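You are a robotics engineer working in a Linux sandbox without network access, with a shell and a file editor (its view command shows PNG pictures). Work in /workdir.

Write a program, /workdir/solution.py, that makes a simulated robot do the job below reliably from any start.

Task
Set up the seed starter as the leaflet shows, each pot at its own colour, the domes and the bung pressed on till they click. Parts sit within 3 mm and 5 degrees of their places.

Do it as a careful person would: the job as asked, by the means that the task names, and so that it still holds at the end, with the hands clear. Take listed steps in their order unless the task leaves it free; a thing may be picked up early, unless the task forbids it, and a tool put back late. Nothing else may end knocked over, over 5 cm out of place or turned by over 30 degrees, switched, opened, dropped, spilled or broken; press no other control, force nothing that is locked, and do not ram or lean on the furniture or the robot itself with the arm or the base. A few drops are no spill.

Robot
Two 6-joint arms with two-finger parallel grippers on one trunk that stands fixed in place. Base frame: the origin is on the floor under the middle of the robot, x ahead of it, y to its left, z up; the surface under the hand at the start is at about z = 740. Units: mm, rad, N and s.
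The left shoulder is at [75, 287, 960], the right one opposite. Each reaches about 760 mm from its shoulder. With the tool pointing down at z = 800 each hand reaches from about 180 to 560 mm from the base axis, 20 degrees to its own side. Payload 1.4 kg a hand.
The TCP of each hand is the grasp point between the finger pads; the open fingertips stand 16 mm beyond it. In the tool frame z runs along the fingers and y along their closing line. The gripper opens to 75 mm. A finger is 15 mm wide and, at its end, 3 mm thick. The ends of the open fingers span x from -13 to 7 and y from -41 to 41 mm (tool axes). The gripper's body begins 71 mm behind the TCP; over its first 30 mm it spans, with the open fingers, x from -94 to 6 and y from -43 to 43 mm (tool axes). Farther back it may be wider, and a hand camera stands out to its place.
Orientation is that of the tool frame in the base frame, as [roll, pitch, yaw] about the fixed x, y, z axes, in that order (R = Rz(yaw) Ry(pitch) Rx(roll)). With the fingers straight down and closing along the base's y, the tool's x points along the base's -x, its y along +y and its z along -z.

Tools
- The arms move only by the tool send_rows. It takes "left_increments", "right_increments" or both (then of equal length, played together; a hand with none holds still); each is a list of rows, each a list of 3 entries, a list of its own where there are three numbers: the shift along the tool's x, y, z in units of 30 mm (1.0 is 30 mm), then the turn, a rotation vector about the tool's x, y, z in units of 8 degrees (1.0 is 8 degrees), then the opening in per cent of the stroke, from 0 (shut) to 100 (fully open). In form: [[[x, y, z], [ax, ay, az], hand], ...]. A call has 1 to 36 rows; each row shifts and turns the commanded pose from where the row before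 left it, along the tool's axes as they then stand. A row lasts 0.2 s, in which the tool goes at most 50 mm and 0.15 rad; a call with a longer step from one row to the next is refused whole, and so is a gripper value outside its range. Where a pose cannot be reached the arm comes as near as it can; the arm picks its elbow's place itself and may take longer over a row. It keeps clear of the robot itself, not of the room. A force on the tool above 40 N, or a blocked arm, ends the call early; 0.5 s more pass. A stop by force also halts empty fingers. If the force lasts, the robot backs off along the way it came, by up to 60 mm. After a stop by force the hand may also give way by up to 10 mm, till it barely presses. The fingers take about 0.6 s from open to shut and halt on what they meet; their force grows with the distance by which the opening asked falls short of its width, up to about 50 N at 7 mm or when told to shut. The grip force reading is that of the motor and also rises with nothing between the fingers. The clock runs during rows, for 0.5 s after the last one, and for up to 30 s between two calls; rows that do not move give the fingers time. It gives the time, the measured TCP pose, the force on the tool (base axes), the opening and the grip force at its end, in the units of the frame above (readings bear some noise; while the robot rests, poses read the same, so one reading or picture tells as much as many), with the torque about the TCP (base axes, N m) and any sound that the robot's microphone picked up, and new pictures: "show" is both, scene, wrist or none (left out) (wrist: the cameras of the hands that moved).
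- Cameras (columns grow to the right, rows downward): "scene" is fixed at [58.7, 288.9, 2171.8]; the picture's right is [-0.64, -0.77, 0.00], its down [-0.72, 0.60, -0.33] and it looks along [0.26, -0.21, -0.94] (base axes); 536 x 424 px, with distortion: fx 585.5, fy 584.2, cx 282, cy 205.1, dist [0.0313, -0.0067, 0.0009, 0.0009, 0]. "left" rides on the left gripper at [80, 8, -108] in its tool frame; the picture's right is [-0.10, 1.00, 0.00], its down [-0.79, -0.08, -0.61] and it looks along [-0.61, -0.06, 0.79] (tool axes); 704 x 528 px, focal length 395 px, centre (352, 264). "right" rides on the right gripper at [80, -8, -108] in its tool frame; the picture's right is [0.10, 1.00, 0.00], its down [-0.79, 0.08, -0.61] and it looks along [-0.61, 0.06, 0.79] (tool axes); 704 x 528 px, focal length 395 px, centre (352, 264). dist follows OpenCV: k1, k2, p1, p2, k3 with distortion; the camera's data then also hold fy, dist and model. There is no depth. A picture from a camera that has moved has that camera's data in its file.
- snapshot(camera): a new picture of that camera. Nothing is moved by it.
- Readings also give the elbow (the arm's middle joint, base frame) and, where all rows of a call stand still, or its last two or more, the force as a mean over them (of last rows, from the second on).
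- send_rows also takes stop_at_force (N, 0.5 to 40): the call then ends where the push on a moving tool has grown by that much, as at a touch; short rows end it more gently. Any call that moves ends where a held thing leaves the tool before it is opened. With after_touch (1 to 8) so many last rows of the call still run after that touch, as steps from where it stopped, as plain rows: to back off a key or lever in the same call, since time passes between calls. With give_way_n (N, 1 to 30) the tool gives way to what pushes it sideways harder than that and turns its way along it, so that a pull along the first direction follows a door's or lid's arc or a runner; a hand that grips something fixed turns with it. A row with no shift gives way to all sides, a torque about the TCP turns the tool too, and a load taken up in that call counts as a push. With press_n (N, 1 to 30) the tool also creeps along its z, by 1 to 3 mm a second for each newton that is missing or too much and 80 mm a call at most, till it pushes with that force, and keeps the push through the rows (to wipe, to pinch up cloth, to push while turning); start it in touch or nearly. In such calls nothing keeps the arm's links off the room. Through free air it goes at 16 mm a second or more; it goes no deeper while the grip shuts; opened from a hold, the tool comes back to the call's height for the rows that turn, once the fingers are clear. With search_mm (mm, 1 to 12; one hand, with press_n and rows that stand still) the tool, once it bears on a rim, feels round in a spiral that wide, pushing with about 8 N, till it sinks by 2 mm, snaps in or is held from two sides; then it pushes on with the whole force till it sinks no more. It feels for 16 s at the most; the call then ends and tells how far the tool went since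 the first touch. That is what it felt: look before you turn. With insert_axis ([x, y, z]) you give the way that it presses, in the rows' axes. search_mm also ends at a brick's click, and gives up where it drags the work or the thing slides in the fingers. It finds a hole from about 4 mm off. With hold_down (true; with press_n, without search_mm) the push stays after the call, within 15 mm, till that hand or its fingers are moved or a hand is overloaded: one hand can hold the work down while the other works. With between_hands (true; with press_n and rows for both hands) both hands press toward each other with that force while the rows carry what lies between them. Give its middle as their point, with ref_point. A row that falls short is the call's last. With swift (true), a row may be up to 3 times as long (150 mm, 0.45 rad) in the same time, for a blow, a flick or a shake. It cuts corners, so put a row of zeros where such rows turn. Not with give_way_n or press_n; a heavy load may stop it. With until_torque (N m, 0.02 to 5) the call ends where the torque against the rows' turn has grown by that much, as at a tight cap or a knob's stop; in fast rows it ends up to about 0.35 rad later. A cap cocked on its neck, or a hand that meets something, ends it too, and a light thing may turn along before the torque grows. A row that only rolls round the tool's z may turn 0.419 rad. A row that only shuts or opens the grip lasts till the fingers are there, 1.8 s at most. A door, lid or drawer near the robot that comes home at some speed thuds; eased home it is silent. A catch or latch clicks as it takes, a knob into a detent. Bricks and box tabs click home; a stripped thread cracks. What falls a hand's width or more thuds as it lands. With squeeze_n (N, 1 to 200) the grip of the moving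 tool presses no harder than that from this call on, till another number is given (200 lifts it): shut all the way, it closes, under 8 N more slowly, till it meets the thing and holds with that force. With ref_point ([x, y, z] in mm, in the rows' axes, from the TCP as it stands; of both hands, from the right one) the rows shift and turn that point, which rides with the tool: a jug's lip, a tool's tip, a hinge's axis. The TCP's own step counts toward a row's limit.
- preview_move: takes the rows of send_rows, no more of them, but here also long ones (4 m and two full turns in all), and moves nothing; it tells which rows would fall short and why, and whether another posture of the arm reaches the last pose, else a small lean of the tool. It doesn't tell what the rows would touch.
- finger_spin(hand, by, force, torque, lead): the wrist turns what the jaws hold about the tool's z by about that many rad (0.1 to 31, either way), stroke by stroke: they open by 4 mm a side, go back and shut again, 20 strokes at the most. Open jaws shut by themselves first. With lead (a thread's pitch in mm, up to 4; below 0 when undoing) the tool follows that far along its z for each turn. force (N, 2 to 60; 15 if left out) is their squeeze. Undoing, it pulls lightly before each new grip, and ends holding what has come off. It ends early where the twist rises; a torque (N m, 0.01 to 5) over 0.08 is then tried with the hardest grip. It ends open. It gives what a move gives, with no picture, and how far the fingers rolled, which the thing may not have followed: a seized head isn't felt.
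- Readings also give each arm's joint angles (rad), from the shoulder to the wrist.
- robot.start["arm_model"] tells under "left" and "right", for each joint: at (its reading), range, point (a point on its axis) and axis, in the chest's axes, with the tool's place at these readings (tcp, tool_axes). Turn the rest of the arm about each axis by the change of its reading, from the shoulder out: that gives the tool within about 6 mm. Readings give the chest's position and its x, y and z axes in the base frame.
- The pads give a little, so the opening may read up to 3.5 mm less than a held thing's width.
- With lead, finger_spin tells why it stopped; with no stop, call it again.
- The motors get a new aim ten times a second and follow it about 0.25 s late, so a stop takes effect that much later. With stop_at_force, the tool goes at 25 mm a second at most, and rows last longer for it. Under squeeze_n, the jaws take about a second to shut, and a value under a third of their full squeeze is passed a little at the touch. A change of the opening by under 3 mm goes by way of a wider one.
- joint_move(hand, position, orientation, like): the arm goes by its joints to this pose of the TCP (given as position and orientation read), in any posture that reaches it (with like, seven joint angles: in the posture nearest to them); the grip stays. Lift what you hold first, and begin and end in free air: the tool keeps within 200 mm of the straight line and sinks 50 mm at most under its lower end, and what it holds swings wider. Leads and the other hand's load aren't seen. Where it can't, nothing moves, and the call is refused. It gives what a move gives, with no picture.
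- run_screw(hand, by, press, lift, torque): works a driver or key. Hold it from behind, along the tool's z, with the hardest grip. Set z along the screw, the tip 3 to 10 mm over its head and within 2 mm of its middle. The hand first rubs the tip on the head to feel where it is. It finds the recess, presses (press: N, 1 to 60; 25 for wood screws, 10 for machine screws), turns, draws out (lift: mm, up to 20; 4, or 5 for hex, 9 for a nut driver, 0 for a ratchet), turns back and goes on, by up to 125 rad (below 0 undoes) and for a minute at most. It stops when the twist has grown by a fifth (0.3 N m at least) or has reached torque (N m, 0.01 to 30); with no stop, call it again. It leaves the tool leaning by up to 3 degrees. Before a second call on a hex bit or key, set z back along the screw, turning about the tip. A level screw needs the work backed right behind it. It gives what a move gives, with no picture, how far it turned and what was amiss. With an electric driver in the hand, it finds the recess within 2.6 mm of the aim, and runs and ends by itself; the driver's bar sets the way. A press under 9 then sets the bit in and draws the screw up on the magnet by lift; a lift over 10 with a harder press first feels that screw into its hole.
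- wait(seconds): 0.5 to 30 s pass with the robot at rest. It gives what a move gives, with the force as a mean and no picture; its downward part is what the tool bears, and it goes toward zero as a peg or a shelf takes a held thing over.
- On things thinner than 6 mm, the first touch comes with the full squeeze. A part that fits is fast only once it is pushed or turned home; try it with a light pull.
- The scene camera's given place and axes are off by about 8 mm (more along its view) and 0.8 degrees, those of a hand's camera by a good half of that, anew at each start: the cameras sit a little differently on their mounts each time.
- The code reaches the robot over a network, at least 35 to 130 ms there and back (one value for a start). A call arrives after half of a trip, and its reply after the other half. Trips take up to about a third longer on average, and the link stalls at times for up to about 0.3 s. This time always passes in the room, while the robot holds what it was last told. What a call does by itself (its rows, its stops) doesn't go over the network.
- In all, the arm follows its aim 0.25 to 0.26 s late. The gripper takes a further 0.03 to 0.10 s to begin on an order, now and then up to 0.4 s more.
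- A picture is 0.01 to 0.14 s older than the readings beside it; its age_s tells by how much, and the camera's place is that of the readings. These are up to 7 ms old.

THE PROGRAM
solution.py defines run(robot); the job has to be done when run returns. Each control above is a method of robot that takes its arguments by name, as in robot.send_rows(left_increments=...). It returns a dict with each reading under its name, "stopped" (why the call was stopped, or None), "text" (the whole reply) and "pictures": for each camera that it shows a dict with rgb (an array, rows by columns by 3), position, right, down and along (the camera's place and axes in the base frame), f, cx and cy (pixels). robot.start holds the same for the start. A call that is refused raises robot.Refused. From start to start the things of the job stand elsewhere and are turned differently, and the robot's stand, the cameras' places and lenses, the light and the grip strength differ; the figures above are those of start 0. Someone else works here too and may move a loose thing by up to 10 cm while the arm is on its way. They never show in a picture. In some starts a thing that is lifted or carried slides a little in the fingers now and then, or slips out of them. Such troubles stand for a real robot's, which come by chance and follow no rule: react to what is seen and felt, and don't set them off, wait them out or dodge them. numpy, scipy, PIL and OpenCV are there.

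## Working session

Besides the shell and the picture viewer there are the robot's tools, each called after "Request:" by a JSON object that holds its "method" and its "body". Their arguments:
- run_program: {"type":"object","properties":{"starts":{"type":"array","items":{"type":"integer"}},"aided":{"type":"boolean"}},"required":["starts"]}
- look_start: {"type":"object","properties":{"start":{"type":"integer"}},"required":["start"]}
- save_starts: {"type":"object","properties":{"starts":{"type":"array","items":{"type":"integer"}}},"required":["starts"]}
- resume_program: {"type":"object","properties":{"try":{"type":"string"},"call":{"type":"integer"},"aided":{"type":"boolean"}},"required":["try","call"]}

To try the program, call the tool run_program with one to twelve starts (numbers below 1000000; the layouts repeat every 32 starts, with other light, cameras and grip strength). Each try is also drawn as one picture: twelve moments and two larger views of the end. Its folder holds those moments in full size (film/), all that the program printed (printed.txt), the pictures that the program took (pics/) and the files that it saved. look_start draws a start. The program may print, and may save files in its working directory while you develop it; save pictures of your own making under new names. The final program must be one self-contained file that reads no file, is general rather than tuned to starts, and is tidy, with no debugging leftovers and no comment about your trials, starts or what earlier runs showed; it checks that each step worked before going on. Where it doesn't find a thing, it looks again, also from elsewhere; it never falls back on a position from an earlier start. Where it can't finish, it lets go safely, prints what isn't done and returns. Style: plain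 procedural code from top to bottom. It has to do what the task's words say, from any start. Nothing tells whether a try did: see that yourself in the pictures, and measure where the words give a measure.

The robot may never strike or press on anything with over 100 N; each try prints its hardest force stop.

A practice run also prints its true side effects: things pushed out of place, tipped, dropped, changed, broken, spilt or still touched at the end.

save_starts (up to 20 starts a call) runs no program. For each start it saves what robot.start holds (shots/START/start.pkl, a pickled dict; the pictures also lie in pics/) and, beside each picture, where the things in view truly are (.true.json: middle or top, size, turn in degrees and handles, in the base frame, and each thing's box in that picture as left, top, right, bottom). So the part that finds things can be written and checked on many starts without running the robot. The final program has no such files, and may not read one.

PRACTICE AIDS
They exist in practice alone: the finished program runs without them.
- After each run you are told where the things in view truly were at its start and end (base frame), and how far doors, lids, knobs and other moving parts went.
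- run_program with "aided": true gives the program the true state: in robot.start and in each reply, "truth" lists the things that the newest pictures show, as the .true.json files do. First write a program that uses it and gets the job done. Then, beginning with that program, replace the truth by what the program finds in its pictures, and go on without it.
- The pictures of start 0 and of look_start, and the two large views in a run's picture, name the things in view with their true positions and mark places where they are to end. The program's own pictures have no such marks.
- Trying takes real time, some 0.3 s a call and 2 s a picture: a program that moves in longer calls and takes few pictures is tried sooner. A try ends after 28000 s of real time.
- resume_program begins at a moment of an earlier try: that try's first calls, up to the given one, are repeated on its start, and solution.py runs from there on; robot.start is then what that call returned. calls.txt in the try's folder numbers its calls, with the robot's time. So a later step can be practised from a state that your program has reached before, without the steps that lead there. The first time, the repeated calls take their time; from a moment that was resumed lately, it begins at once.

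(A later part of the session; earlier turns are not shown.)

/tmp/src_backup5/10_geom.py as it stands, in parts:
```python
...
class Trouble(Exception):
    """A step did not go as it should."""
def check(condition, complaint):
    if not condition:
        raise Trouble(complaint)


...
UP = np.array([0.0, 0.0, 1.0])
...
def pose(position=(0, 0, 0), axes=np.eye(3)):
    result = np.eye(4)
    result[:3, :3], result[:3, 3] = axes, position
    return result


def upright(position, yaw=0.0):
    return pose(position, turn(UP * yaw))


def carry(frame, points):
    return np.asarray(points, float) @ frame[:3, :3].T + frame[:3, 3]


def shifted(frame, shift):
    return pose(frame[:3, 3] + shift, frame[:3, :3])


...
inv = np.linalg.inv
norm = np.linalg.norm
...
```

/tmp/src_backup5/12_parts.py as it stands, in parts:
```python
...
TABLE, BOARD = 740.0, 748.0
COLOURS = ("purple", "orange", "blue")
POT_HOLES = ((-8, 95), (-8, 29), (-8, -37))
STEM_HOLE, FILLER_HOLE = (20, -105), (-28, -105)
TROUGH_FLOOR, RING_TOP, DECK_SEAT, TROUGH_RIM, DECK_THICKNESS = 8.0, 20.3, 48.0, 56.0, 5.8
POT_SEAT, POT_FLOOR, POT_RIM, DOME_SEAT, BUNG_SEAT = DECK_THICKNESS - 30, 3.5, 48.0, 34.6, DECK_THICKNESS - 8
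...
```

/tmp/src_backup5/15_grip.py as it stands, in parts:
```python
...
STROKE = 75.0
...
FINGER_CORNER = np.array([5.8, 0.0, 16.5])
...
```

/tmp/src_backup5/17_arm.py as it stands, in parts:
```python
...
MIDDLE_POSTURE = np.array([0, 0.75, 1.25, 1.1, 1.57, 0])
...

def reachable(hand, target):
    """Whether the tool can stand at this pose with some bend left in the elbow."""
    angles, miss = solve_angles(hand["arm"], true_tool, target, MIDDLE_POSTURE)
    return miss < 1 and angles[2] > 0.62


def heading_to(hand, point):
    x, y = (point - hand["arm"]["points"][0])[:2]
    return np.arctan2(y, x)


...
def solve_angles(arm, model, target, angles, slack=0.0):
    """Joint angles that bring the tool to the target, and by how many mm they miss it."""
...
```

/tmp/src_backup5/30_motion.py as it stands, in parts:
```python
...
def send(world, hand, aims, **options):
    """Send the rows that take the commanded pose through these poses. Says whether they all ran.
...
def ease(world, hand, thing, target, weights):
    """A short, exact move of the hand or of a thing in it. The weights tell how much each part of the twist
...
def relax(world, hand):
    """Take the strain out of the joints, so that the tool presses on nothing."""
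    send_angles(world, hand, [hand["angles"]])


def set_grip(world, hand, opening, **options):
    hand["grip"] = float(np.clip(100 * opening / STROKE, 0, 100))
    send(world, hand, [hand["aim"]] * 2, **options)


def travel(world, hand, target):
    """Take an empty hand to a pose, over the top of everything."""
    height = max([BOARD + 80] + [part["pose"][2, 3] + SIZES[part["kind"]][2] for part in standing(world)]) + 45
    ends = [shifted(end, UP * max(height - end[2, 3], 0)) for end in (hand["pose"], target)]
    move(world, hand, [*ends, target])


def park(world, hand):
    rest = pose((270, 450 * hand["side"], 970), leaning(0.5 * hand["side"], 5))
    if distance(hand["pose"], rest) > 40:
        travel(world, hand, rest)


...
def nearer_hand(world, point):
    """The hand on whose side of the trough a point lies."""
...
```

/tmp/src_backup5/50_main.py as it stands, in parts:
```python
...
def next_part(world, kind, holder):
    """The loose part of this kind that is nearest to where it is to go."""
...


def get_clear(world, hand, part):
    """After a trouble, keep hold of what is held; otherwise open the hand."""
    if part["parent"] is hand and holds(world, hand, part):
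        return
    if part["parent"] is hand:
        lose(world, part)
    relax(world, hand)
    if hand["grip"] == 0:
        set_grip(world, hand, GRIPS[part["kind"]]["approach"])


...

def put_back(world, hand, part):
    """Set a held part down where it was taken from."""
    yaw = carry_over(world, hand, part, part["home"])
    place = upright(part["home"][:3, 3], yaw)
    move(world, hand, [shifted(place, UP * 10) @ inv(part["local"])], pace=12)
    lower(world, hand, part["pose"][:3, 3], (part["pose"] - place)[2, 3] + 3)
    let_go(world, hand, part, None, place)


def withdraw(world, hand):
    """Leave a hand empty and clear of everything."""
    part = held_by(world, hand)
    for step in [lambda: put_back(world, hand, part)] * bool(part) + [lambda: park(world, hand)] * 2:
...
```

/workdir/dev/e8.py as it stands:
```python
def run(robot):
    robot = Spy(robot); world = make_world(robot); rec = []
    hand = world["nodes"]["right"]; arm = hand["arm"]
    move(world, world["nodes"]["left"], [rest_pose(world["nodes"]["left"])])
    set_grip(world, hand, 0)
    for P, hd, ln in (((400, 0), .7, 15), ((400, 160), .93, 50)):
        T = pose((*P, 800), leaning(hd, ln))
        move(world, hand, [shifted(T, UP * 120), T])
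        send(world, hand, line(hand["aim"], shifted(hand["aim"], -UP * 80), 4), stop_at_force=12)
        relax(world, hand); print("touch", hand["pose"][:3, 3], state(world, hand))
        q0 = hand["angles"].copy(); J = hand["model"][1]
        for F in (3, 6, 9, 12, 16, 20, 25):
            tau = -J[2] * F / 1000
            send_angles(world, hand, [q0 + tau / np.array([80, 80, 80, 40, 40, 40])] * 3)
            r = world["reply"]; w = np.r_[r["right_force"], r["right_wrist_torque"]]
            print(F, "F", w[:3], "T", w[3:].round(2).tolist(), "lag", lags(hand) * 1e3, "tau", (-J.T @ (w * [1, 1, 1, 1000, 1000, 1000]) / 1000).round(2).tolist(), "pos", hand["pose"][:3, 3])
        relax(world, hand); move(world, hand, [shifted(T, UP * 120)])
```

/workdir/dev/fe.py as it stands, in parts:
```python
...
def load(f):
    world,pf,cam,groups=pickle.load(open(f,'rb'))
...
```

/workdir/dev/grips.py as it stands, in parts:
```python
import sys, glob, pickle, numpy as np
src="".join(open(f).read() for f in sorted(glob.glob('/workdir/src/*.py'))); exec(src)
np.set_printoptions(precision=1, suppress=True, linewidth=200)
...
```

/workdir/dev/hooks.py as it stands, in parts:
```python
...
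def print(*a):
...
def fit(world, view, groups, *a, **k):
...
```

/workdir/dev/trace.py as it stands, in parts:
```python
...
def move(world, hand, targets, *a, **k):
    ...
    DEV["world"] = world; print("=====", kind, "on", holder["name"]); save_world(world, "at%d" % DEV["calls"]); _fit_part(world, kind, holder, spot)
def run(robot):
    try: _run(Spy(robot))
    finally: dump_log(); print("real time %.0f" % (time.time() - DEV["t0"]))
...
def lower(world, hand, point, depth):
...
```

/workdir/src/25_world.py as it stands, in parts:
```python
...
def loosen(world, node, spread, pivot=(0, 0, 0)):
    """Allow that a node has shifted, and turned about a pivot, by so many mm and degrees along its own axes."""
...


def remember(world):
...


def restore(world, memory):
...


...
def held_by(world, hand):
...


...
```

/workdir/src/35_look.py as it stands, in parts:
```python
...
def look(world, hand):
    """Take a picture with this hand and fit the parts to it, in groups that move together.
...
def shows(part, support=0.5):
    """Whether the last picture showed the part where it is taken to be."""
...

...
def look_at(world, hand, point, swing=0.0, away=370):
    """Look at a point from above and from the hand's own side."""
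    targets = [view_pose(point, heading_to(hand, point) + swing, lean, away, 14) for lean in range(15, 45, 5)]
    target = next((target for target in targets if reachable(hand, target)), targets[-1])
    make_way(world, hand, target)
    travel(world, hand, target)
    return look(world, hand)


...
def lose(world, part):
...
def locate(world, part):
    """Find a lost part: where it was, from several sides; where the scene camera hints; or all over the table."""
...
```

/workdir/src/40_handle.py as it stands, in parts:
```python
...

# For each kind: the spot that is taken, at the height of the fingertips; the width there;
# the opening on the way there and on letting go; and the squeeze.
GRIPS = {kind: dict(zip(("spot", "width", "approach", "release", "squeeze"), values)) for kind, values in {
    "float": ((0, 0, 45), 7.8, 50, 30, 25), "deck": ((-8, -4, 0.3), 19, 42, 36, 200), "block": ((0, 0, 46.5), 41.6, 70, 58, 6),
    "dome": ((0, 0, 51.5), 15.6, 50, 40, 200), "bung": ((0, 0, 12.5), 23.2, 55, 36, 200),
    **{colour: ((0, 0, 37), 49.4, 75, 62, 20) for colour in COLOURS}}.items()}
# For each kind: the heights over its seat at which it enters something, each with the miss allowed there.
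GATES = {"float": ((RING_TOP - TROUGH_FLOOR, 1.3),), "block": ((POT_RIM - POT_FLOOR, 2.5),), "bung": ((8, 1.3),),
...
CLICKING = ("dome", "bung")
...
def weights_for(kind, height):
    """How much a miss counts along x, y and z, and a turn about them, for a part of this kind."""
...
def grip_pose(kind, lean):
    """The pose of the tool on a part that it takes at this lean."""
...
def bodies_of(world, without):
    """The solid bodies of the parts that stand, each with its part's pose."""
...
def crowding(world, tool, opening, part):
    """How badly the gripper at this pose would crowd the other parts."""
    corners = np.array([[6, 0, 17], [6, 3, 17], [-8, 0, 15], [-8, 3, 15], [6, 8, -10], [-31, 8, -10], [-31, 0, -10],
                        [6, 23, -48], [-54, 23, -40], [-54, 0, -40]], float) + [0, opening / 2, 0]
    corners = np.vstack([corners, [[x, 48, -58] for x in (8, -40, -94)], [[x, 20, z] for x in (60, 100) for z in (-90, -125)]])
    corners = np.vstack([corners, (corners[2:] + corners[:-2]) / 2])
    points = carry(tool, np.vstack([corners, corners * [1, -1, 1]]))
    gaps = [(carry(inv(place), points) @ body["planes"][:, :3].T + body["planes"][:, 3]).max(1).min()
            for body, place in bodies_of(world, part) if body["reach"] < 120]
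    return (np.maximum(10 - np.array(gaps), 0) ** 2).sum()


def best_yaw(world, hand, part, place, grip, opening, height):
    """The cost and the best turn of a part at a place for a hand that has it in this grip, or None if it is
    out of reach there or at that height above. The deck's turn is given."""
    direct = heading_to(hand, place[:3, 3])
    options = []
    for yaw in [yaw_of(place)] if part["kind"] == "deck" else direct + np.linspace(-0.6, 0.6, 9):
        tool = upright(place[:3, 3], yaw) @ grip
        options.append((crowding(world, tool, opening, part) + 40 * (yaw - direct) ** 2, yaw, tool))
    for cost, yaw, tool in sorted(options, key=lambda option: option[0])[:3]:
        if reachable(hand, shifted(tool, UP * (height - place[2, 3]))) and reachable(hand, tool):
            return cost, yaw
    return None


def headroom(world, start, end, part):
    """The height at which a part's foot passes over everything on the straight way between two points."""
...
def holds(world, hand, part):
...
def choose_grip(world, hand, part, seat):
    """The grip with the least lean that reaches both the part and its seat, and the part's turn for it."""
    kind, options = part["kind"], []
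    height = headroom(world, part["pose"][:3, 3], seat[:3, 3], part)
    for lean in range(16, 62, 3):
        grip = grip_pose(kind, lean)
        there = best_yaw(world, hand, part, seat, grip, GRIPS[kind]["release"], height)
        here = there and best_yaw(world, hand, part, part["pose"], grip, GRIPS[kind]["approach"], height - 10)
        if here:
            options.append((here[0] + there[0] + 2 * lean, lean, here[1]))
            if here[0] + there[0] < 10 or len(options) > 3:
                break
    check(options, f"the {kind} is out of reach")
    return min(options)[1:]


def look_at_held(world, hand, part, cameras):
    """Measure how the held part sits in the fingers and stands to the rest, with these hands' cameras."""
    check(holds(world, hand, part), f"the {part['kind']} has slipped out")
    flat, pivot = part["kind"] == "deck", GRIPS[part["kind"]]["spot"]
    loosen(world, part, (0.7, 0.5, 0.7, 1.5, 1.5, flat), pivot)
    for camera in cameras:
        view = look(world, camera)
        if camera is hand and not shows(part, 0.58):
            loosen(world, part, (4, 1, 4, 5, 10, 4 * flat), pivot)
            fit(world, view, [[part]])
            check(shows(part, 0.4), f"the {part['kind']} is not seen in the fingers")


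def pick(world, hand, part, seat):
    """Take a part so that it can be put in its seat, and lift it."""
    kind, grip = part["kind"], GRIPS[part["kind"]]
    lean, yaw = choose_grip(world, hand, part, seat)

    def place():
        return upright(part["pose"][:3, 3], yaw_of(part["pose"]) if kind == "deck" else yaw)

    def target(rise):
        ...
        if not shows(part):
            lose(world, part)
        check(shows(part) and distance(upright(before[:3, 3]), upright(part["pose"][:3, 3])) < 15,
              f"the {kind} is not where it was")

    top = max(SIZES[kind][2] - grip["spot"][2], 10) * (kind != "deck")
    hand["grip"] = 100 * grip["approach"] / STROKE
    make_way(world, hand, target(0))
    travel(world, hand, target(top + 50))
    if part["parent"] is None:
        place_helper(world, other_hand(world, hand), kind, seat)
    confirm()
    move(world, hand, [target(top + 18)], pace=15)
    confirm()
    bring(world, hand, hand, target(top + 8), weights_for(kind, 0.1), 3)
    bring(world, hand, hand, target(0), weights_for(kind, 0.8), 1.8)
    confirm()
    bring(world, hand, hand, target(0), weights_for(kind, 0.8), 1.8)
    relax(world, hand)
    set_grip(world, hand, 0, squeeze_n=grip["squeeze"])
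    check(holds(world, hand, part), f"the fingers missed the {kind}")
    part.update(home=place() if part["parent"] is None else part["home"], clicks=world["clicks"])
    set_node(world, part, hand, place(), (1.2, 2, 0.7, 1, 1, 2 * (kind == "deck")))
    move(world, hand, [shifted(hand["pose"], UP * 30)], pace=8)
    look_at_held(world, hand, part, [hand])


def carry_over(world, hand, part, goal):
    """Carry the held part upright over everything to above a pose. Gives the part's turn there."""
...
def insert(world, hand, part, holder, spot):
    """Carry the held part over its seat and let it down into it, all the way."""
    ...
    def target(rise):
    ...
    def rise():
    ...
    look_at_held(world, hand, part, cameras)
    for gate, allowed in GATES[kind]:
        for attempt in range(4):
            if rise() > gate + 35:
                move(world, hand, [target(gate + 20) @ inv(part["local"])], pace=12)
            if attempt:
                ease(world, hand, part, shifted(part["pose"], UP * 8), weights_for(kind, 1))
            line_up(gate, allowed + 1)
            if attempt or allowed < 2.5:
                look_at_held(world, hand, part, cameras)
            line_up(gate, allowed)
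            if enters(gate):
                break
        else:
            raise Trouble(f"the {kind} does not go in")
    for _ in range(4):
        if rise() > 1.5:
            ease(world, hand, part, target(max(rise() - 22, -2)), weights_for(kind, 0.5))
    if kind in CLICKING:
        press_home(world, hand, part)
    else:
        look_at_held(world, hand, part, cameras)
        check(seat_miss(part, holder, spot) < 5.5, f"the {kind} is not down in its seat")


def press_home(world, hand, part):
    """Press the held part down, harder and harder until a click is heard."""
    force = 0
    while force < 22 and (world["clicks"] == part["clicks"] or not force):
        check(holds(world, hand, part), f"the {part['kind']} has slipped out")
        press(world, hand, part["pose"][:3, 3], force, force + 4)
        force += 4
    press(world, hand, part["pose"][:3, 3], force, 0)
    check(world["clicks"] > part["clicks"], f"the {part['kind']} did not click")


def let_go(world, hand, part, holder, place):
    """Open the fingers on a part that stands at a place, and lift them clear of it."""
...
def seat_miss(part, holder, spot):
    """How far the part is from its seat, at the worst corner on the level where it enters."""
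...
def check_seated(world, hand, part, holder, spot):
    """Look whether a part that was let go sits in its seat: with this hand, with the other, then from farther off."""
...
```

```bash
cd /workdir; python3 - <<'EOF'
def sub(f,a,b):
    s=open('/workdir/src/'+f).read(); assert s.count(a)==1,(f,a,s.count(a)); open('/workdir/src/'+f,'w').write(s.replace(a,b))
def between(f,a,b,new):
    f='/workdir/src/'+f; s=open(f).read(); i=s.index(a); j=s.index(b,i) if b else len(s); open(f,'w').write(s[:i]+new+s[j:])
between('17_arm.py','def reachable','def heading_to','''def bend_at(hand, target):
    """The bend that is left in the elbow with the tool at this pose, or 0 if it cannot stand there."""
    angles, miss = solve_angles(hand["arm"], true_tool, target, MIDDLE_POSTURE)
    return angles[2] if miss < 1 else 0.0


''')
sub('35_look.py','if reachable(hand, target))','if bend_at(hand, target) > 0.7)')
between('40_handle.py','# For each kind: the spot that is taken','# For each kind: the heights','''# For each kind: the spot that is taken, at the height of the fingertips; the width there;
# and the opening on the way there and on letting go.
GRIPS = {kind: dict(zip(("spot", "width", "approach", "release"), values)) for kind, values in {
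    "float": ((0, 0, 44), 7.8, 50, 30), "deck": ((-8, -4, -0.8), 19, 42, 36), "block": ((0, 0, 40), 41.2, 70, 58),
    "dome": ((0, 0, 51), 15.6, 50, 40), "bung": ((0, 0, 12), 23.2, 55, 36),
    **{colour: ((0, 0, 36.5), 49.4, 75, 62) for colour in COLOURS}}.items()}
''')
sub('40_handle.py','set_grip(world, hand, 0, squeeze_n=grip["squeeze"])','set_grip(world, hand, 0)')
sub('30_motion.py','''def set_grip(world, hand, opening, **options):
    hand["grip"] = float(np.clip(100 * opening / STROKE, 0, 100))
    send(world, hand, [hand["aim"]] * 2, **options)''','''def set_grip(world, hand, opening):
    hand["grip"] = 100 * opening / STROKE
    send(world, hand, [hand["aim"]] * 2)''')
sub('40_handle.py','''            for body, place in bodies_of(world, part) if body["reach"] < 120]
''','''            for body, place in bodies_of(world, part) if body["reach"] < 120] + [points[:, 2].min() - BOARD]
''')
sub('40_handle.py','''        if reachable(hand, shifted(tool, UP * (height - place[2, 3]))) and reachable(hand, tool):
            return cost, yaw
''','''        bend = min(bend_at(hand, shifted(tool, UP * (height - place[2, 3]))), bend_at(hand, tool))
        if bend > 0.6:
            return cost + 600 * max(0.95 - bend, 0) ** 2, yaw
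''')
sub('40_handle.py','''            options.append((here[0] + there[0] + 2 * lean, lean, here[1]))
            if here[0] + there[0] < 10 or len(options) > 3:
                break
''','''            options.append((here[0] + there[0] + 2 * lean, lean, here[1]))
        if options and min(options)[0] < 2 * lean + 6:
            break
''')
sub('40_handle.py','''    travel(world, hand, target(top + 50))
''','''    travel(world, hand, shifted(target(top + 50), target(0)[:3, 2] * [-80, -80, 0]))
''')
sub('40_handle.py','''    part.update(home=place() if part["parent"] is None else part["home"], clicks=world["clicks"])
''','''    part.update(clicks=world["clicks"], failures=0)
    if part["parent"] is None:
        part["home"] = place()
''')
sub('40_handle.py','''            if attempt or allowed < 2.5:
                look_at_held(world, hand, part, cameras)
''','''            look_at_held(world, hand, part, cameras if attempt or allowed < 2.5 else [hand])
''')
between('40_handle.py','''    for _ in range(4):
        if rise() > 1.5:''','def press_home','''    stop = max(gate + 1.5 - carry(inv(part["local"]), FINGER_CORNER)[2], 0) if kind == "block" else 0
    before = np.inf
    while stop + 1.5 < rise() < before - 2:
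        before = rise()
        ease(world, hand, part, target(max(rise() - 22, stop - 1.5)), weights_for(kind, 0.5))
    if kind in CLICKING:
        press_home(world, hand, part)
    else:
        look_at_held(world, hand, part, cameras)
        check(seat_miss(part, holder, spot + UP * stop) < 5.5, f"the {kind} is not down in its seat")


''')
EOF
grep -n "def let_go" -A12 src/40_handle.py
```

```text
242:def let_go(world, hand, part, holder, place):
243-    """Open the fingers on a part that stands at a place, and lift them clear of it."""
244-    kind = part["kind"]
245-    relax(world, hand)
246-    set_grip(world, hand, GRIPS[kind]["release"])
247-    set_node(world, part, holder, place if kind == "deck" else upright(place[:3, 3], yaw_of(part["pose"])),
248-             (1.5, 1.5, 2, 2, 2, kind == "deck"))
249-    ease(world, hand, hand, shifted(hand["pose"], UP * 20), weights_for(kind, 0.3))
250-    move(world, hand, [shifted(hand["pose"], UP * 25)], pace=15)
251-
252-
253-def seat_miss(part, holder, spot):
254-    """How far the part is from its seat, at the worst corner on the level where it enters."""
```

```bash
cd /workdir; python3 - <<'EOF'
def sub(f,a,b):
    s=open('/workdir/src/'+f).read(); assert s.count(a)==1,(f,a,s.count(a)); open('/workdir/src/'+f,'w').write(s.replace(a,b))
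def between(f,a,b,new):
    f='/workdir/src/'+f; s=open(f).read(); i=s.index(a); j=s.index(b,i) if b else len(s); open(f,'w').write(s[:i]+new+s[j:])
between('40_handle.py','def look_at_held','def pick(','''def look_at_held(world, hand, part, cameras):
    """Measure how the held part sits in the fingers and stands to the rest, with these hands' cameras."""
    check(holds(world, hand, part), f"the {part['kind']} has slipped")
    flat, pivot = part["kind"] == "deck", GRIPS[part["kind"]]["spot"]
    loosen(world, part, (0.7, 0.5, 0.7, 1.5, 1.5, flat), pivot)
    for camera in cameras:
        view = look(world, camera)
        if camera is hand and not shows(part, 0.58):
            memory = remember(world)
            loosen(world, part, (4, 1, 4, 5, 10, 4 * flat), pivot)
            fit(world, view, [[part]])
            if not shows(part, 0.4):
                restore(world, memory)
                part["mishaps"] += 1
                raise Trouble(f"the {part['kind']} hangs askew in the fingers")


''')
sub('40_handle.py','failures=0','mishaps=0')
sub('40_handle.py','''f"the {part['kind']} has slipped out")''','''f"the {part['kind']} has slipped")''')
sub('40_handle.py','''def seat_miss(''','''def put_back(world, hand, part):
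    """Set a held part down where it was taken from."""
    place = part["home"]
    if norm((part["pose"] - place)[:2, 3]) > 15:
        place = upright(place[:3, 3], carry_over(world, hand, part, place))
    move(world, hand, [shifted(place, UP * 8) @ inv(part["local"])], pace=8)
    lower(world, hand, part["pose"][:3, 3], (part["pose"] - place)[2, 3] + 3)
    let_go(world, hand, part, None, place)
    loosen(world, part, (4, 4, 0, 0, 0, 2 * (part["kind"] == "deck")))


def seat_miss(''')
between('50_main.py','def get_clear','def run(','''def get_clear(world, hand, patience):
    """After a trouble, leave a hand empty. It may keep a part with which it has had only so many mishaps."""
    part = held_by(world, hand)
    if part and hand["opening"] > 3:
        part["mishaps"] += 1
        if part["mishaps"] > patience or not holds(world, hand, part):
            put_back(world, hand, part)
        return
    if part:
        lose(world, part)
    relax(world, hand)
    if hand["grip"] == 0:
        set_grip(world, hand, hand["opening"] + 15)


def fit_part(world, kind, holder, spot):
    """Put one part of this kind in its seat on the holder, and see that it sits there."""
    part, spot = next_part(world, kind, holder), np.array(spot, float)
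    hand = nearer_hand(world, part["pose"][:3, 3])
    for attempt in range(7):
        try:
            if attempt:
                get_clear(world, hand, 1)
            if part["lost"]:
                locate(world, part)
            if part["parent"] is not hand:
                hand = nearer_hand(world, part["pose"][:3, 3])
                pick(world, hand, part, holder["pose"] @ pose(spot))
            insert(world, hand, part, holder, spot)
            let_go(world, hand, part, holder, holder["pose"] @ pose(spot))
            under = holder
            while under is not None:
                loosen(world, under, (0.7, 0.7, 0.1, 0.1, 0.1, 0.2))
                under = under["parent"]
            if kind not in CLICKING:
                check_seated(world, hand, part, holder, spot)
            return
        except (Trouble, world["robot"].Refused) as trouble:
            print(f"Trying again: {trouble}.")
    raise Trouble(f"the {kind} could not be put in")


def withdraw(world, hand):
    """Leave a hand empty and clear of everything."""
    for _ in range(3):
        try:
            if hand["grip"] == 0:
                get_clear(world, hand, 0)
            park(world, hand)
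            return
        except (Trouble, world["robot"].Refused) as trouble:
            print(f"While withdrawing: {trouble}.")


''')
EOF
grep -n "reachable" src/* dev/trace.py dev/hooks.py; dev/build.sh dev/trace.py; cat > /tmp/cg.py <<'EOF'
import sys, glob, pickle, time, numpy as np
src="".join(open(f).read() for f in sorted(glob.glob('/workdir/src/*.py'))); exec(src)
steps=[("float","trough",(*STEM_HOLE,TROUGH_FLOOR)),("deck","trough",(0,0,DECK_SEAT))]+[(c,"deck",(*h,POT_SEAT)) for c,h in zip(COLOURS,POT_HOLES)]+[("block",c,(0,0,POT_FLOOR)) for c in COLOURS]+[("dome",c,(0,0,DOME_SEAT)) for c in COLOURS]+[("bung","deck",(*FILLER_HOLE,BUNG_SEAT))]
for d in sys.argv[1:]:
    fs=sorted(glob.glob(d+'/w_at*.pkl'),key=lambda f:int(f.split('w_at')[1][:-4])); out=[]
    for f,(k,h,s) in zip(fs,steps):
        w,c=pickle.load(open(f,'rb')); H=w['nodes'][h]; p=next_part(w,k,H); hand=nearer_hand(w,p['pose'][:3,3]); seat=H['pose']@pose(s)
        t=time.time(); lean,yaw=choose_grip(w,hand,p,seat); t=time.time()-t
        g=grip_pose(k,lean); hh=headroom(w,p['pose'][:3,3],seat[:3,3],p); c2,y2=best_yaw(w,hand,p,seat,g,GRIPS[k]['release'],hh)
        tool=upright(seat[:3,3],y2)@g
        out.append(f"{k[:3]} {lean}/{bend_at(hand,shifted(tool,UP*(hh-seat[2,3]))):.2f}/{crowding(w,tool,GRIPS[k]['release'],p):.0f}+{crowding(w,upright(p['pose'][:3,3],yaw)@g,GRIPS[k]['approach'],p):.0f}")
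    print(d[-7:],' '.join(out))
EOF
python3 /tmp/cg.py runs/031_start2[0-26] runs/031_start3* runs/030_start1[0-3]
```

```text
1673 solution.py
start20 flo 28/0.94/1+0 dec 25/0.93/0+132 pur 19/0.99/5+0 ora 22/0.93/0+0 blu 28/0.87/0+0 blo 49/0.91/32+0 blo 40/0.92/32+0 blo 31/0.89/33+0 dom 49/0.85/0+0 dom 43/0.96/0+0 dom 34/0.91/0+0 bun 19/0.89/4+0
start21 flo 34/0.94/0+0 dec 19/0.89/0+134 pur 16/1.04/0+0 ora 19/0.96/0+0 blu 25/0.86/0+0 blo 55/0.93/31+0 blo 46/0.97/31+0 blo 37/0.94/32+0 dom 55/0.89/0+0 dom 49/0.99/0+0 dom 40/0.96/0+0 bun 25/0.89/2+0
start22 flo 31/0.94/1+0 dec 19/0.96/0+127 pur 16/1.18/0+0 ora 16/0.95/0+0 blu 25/0.98/0+0 blo 49/0.85/33+0 blo 43/1.00/33+0 blo 34/0.95/32+0 dom 52/0.96/0+0 dom 43/0.88/0+0 dom 37/0.97/0+0 bun 22/0.89/4+0
start26 flo 25/0.89/0+0 dec 22/0.94/0+128 pur 16/1.01/0+0 ora 19/0.92/1+0 blu 28/0.98/0+0 blo 46/0.87/31+0 blo 37/0.90/33+0 blo 28/0.87/32+0 dom 49/0.98/0+0 dom 40/0.91/0+0 dom 34/1.01/0+0 bun 19/0.99/3+0
start30 flo 31/0.97/0+0 dec 22/0.94/0+128 pur 19/0.96/0+0 ora 22/0.99/2+0 blu 28/0.98/0+0 blo 58/0.97/31+0 blo 46/0.97/32+0 blo 34/0.88/33+0 dom 55/0.86/0+0 dom 46/0.86/0+0 dom 37/0.88/0+0 bun 22/0.90/3+0
start31 flo 31/0.92/0+0 dec 19/0.88/0+127 pur 16/1.16/0+0 ora 16/0.90/0+0 blu 25/0.91/0+0 blo 49/0.89/31+0 blo 40/0.92/31+0 blo 34/0.98/31+0 dom 49/0.88/0+0 dom 43/0.94/0+0 dom 37/0.99/0+0 bun 22/0.89/4+0
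start10 flo 31/0.96/1+0 dec 25/0.77/0+133 pur 22/0.97/0+0 ora 25/0.93/0+0 blu 34/1.00/0+0 blo 52/0.95/33+0 blo 43/0.99/32+0 blo 34/0.95/33+0 dom 52/0.94/0+0 dom 43/0.86/0+0 dom 37/0.96/0+0 bun 22/0.91/0+0
start11 flo 34/0.90/1+0 dec 22/0.93/0+127 pur 16/1.05/4+0 ora 19/0.92/0+0 blu 28/0.96/0+0 blo 55/0.96/30+0 blo 43/0.86/33+0 blo 37/0.95/31+0 dom 55/0.95/0+0 dom 46/0.88/0+0 dom 40/0.95/0+0 bun 28/0.99/3+0
start12 flo 31/0.97/1+0 dec 22/0.91/0+128 pur 16/1.04/0+0 ora 19/0.93/0+0 blu 28/0.97/0+0 blo 49/0.89/30+0 blo 40/0.90/33+0 blo 34/0.98/32+0 dom 49/0.86/0+0 dom 43/0.92/0+0 dom 37/0.99/0+0 bun 22/0.91/3+0
start13 flo 28/1.00/0+0 dec 19/0.94/0+130 pur 16/1.06/4+0 ora 16/0.87/0+0 blu 25/0.97/0+0 blo 49/0.87/30+0 blo 40/0.92/32+0 blo 31/0.95/31+0 dom 52/0.99/0+0 dom 43/0.96/0+0 dom 34/0.95/0+0 bun 19/0.95/0+0
```

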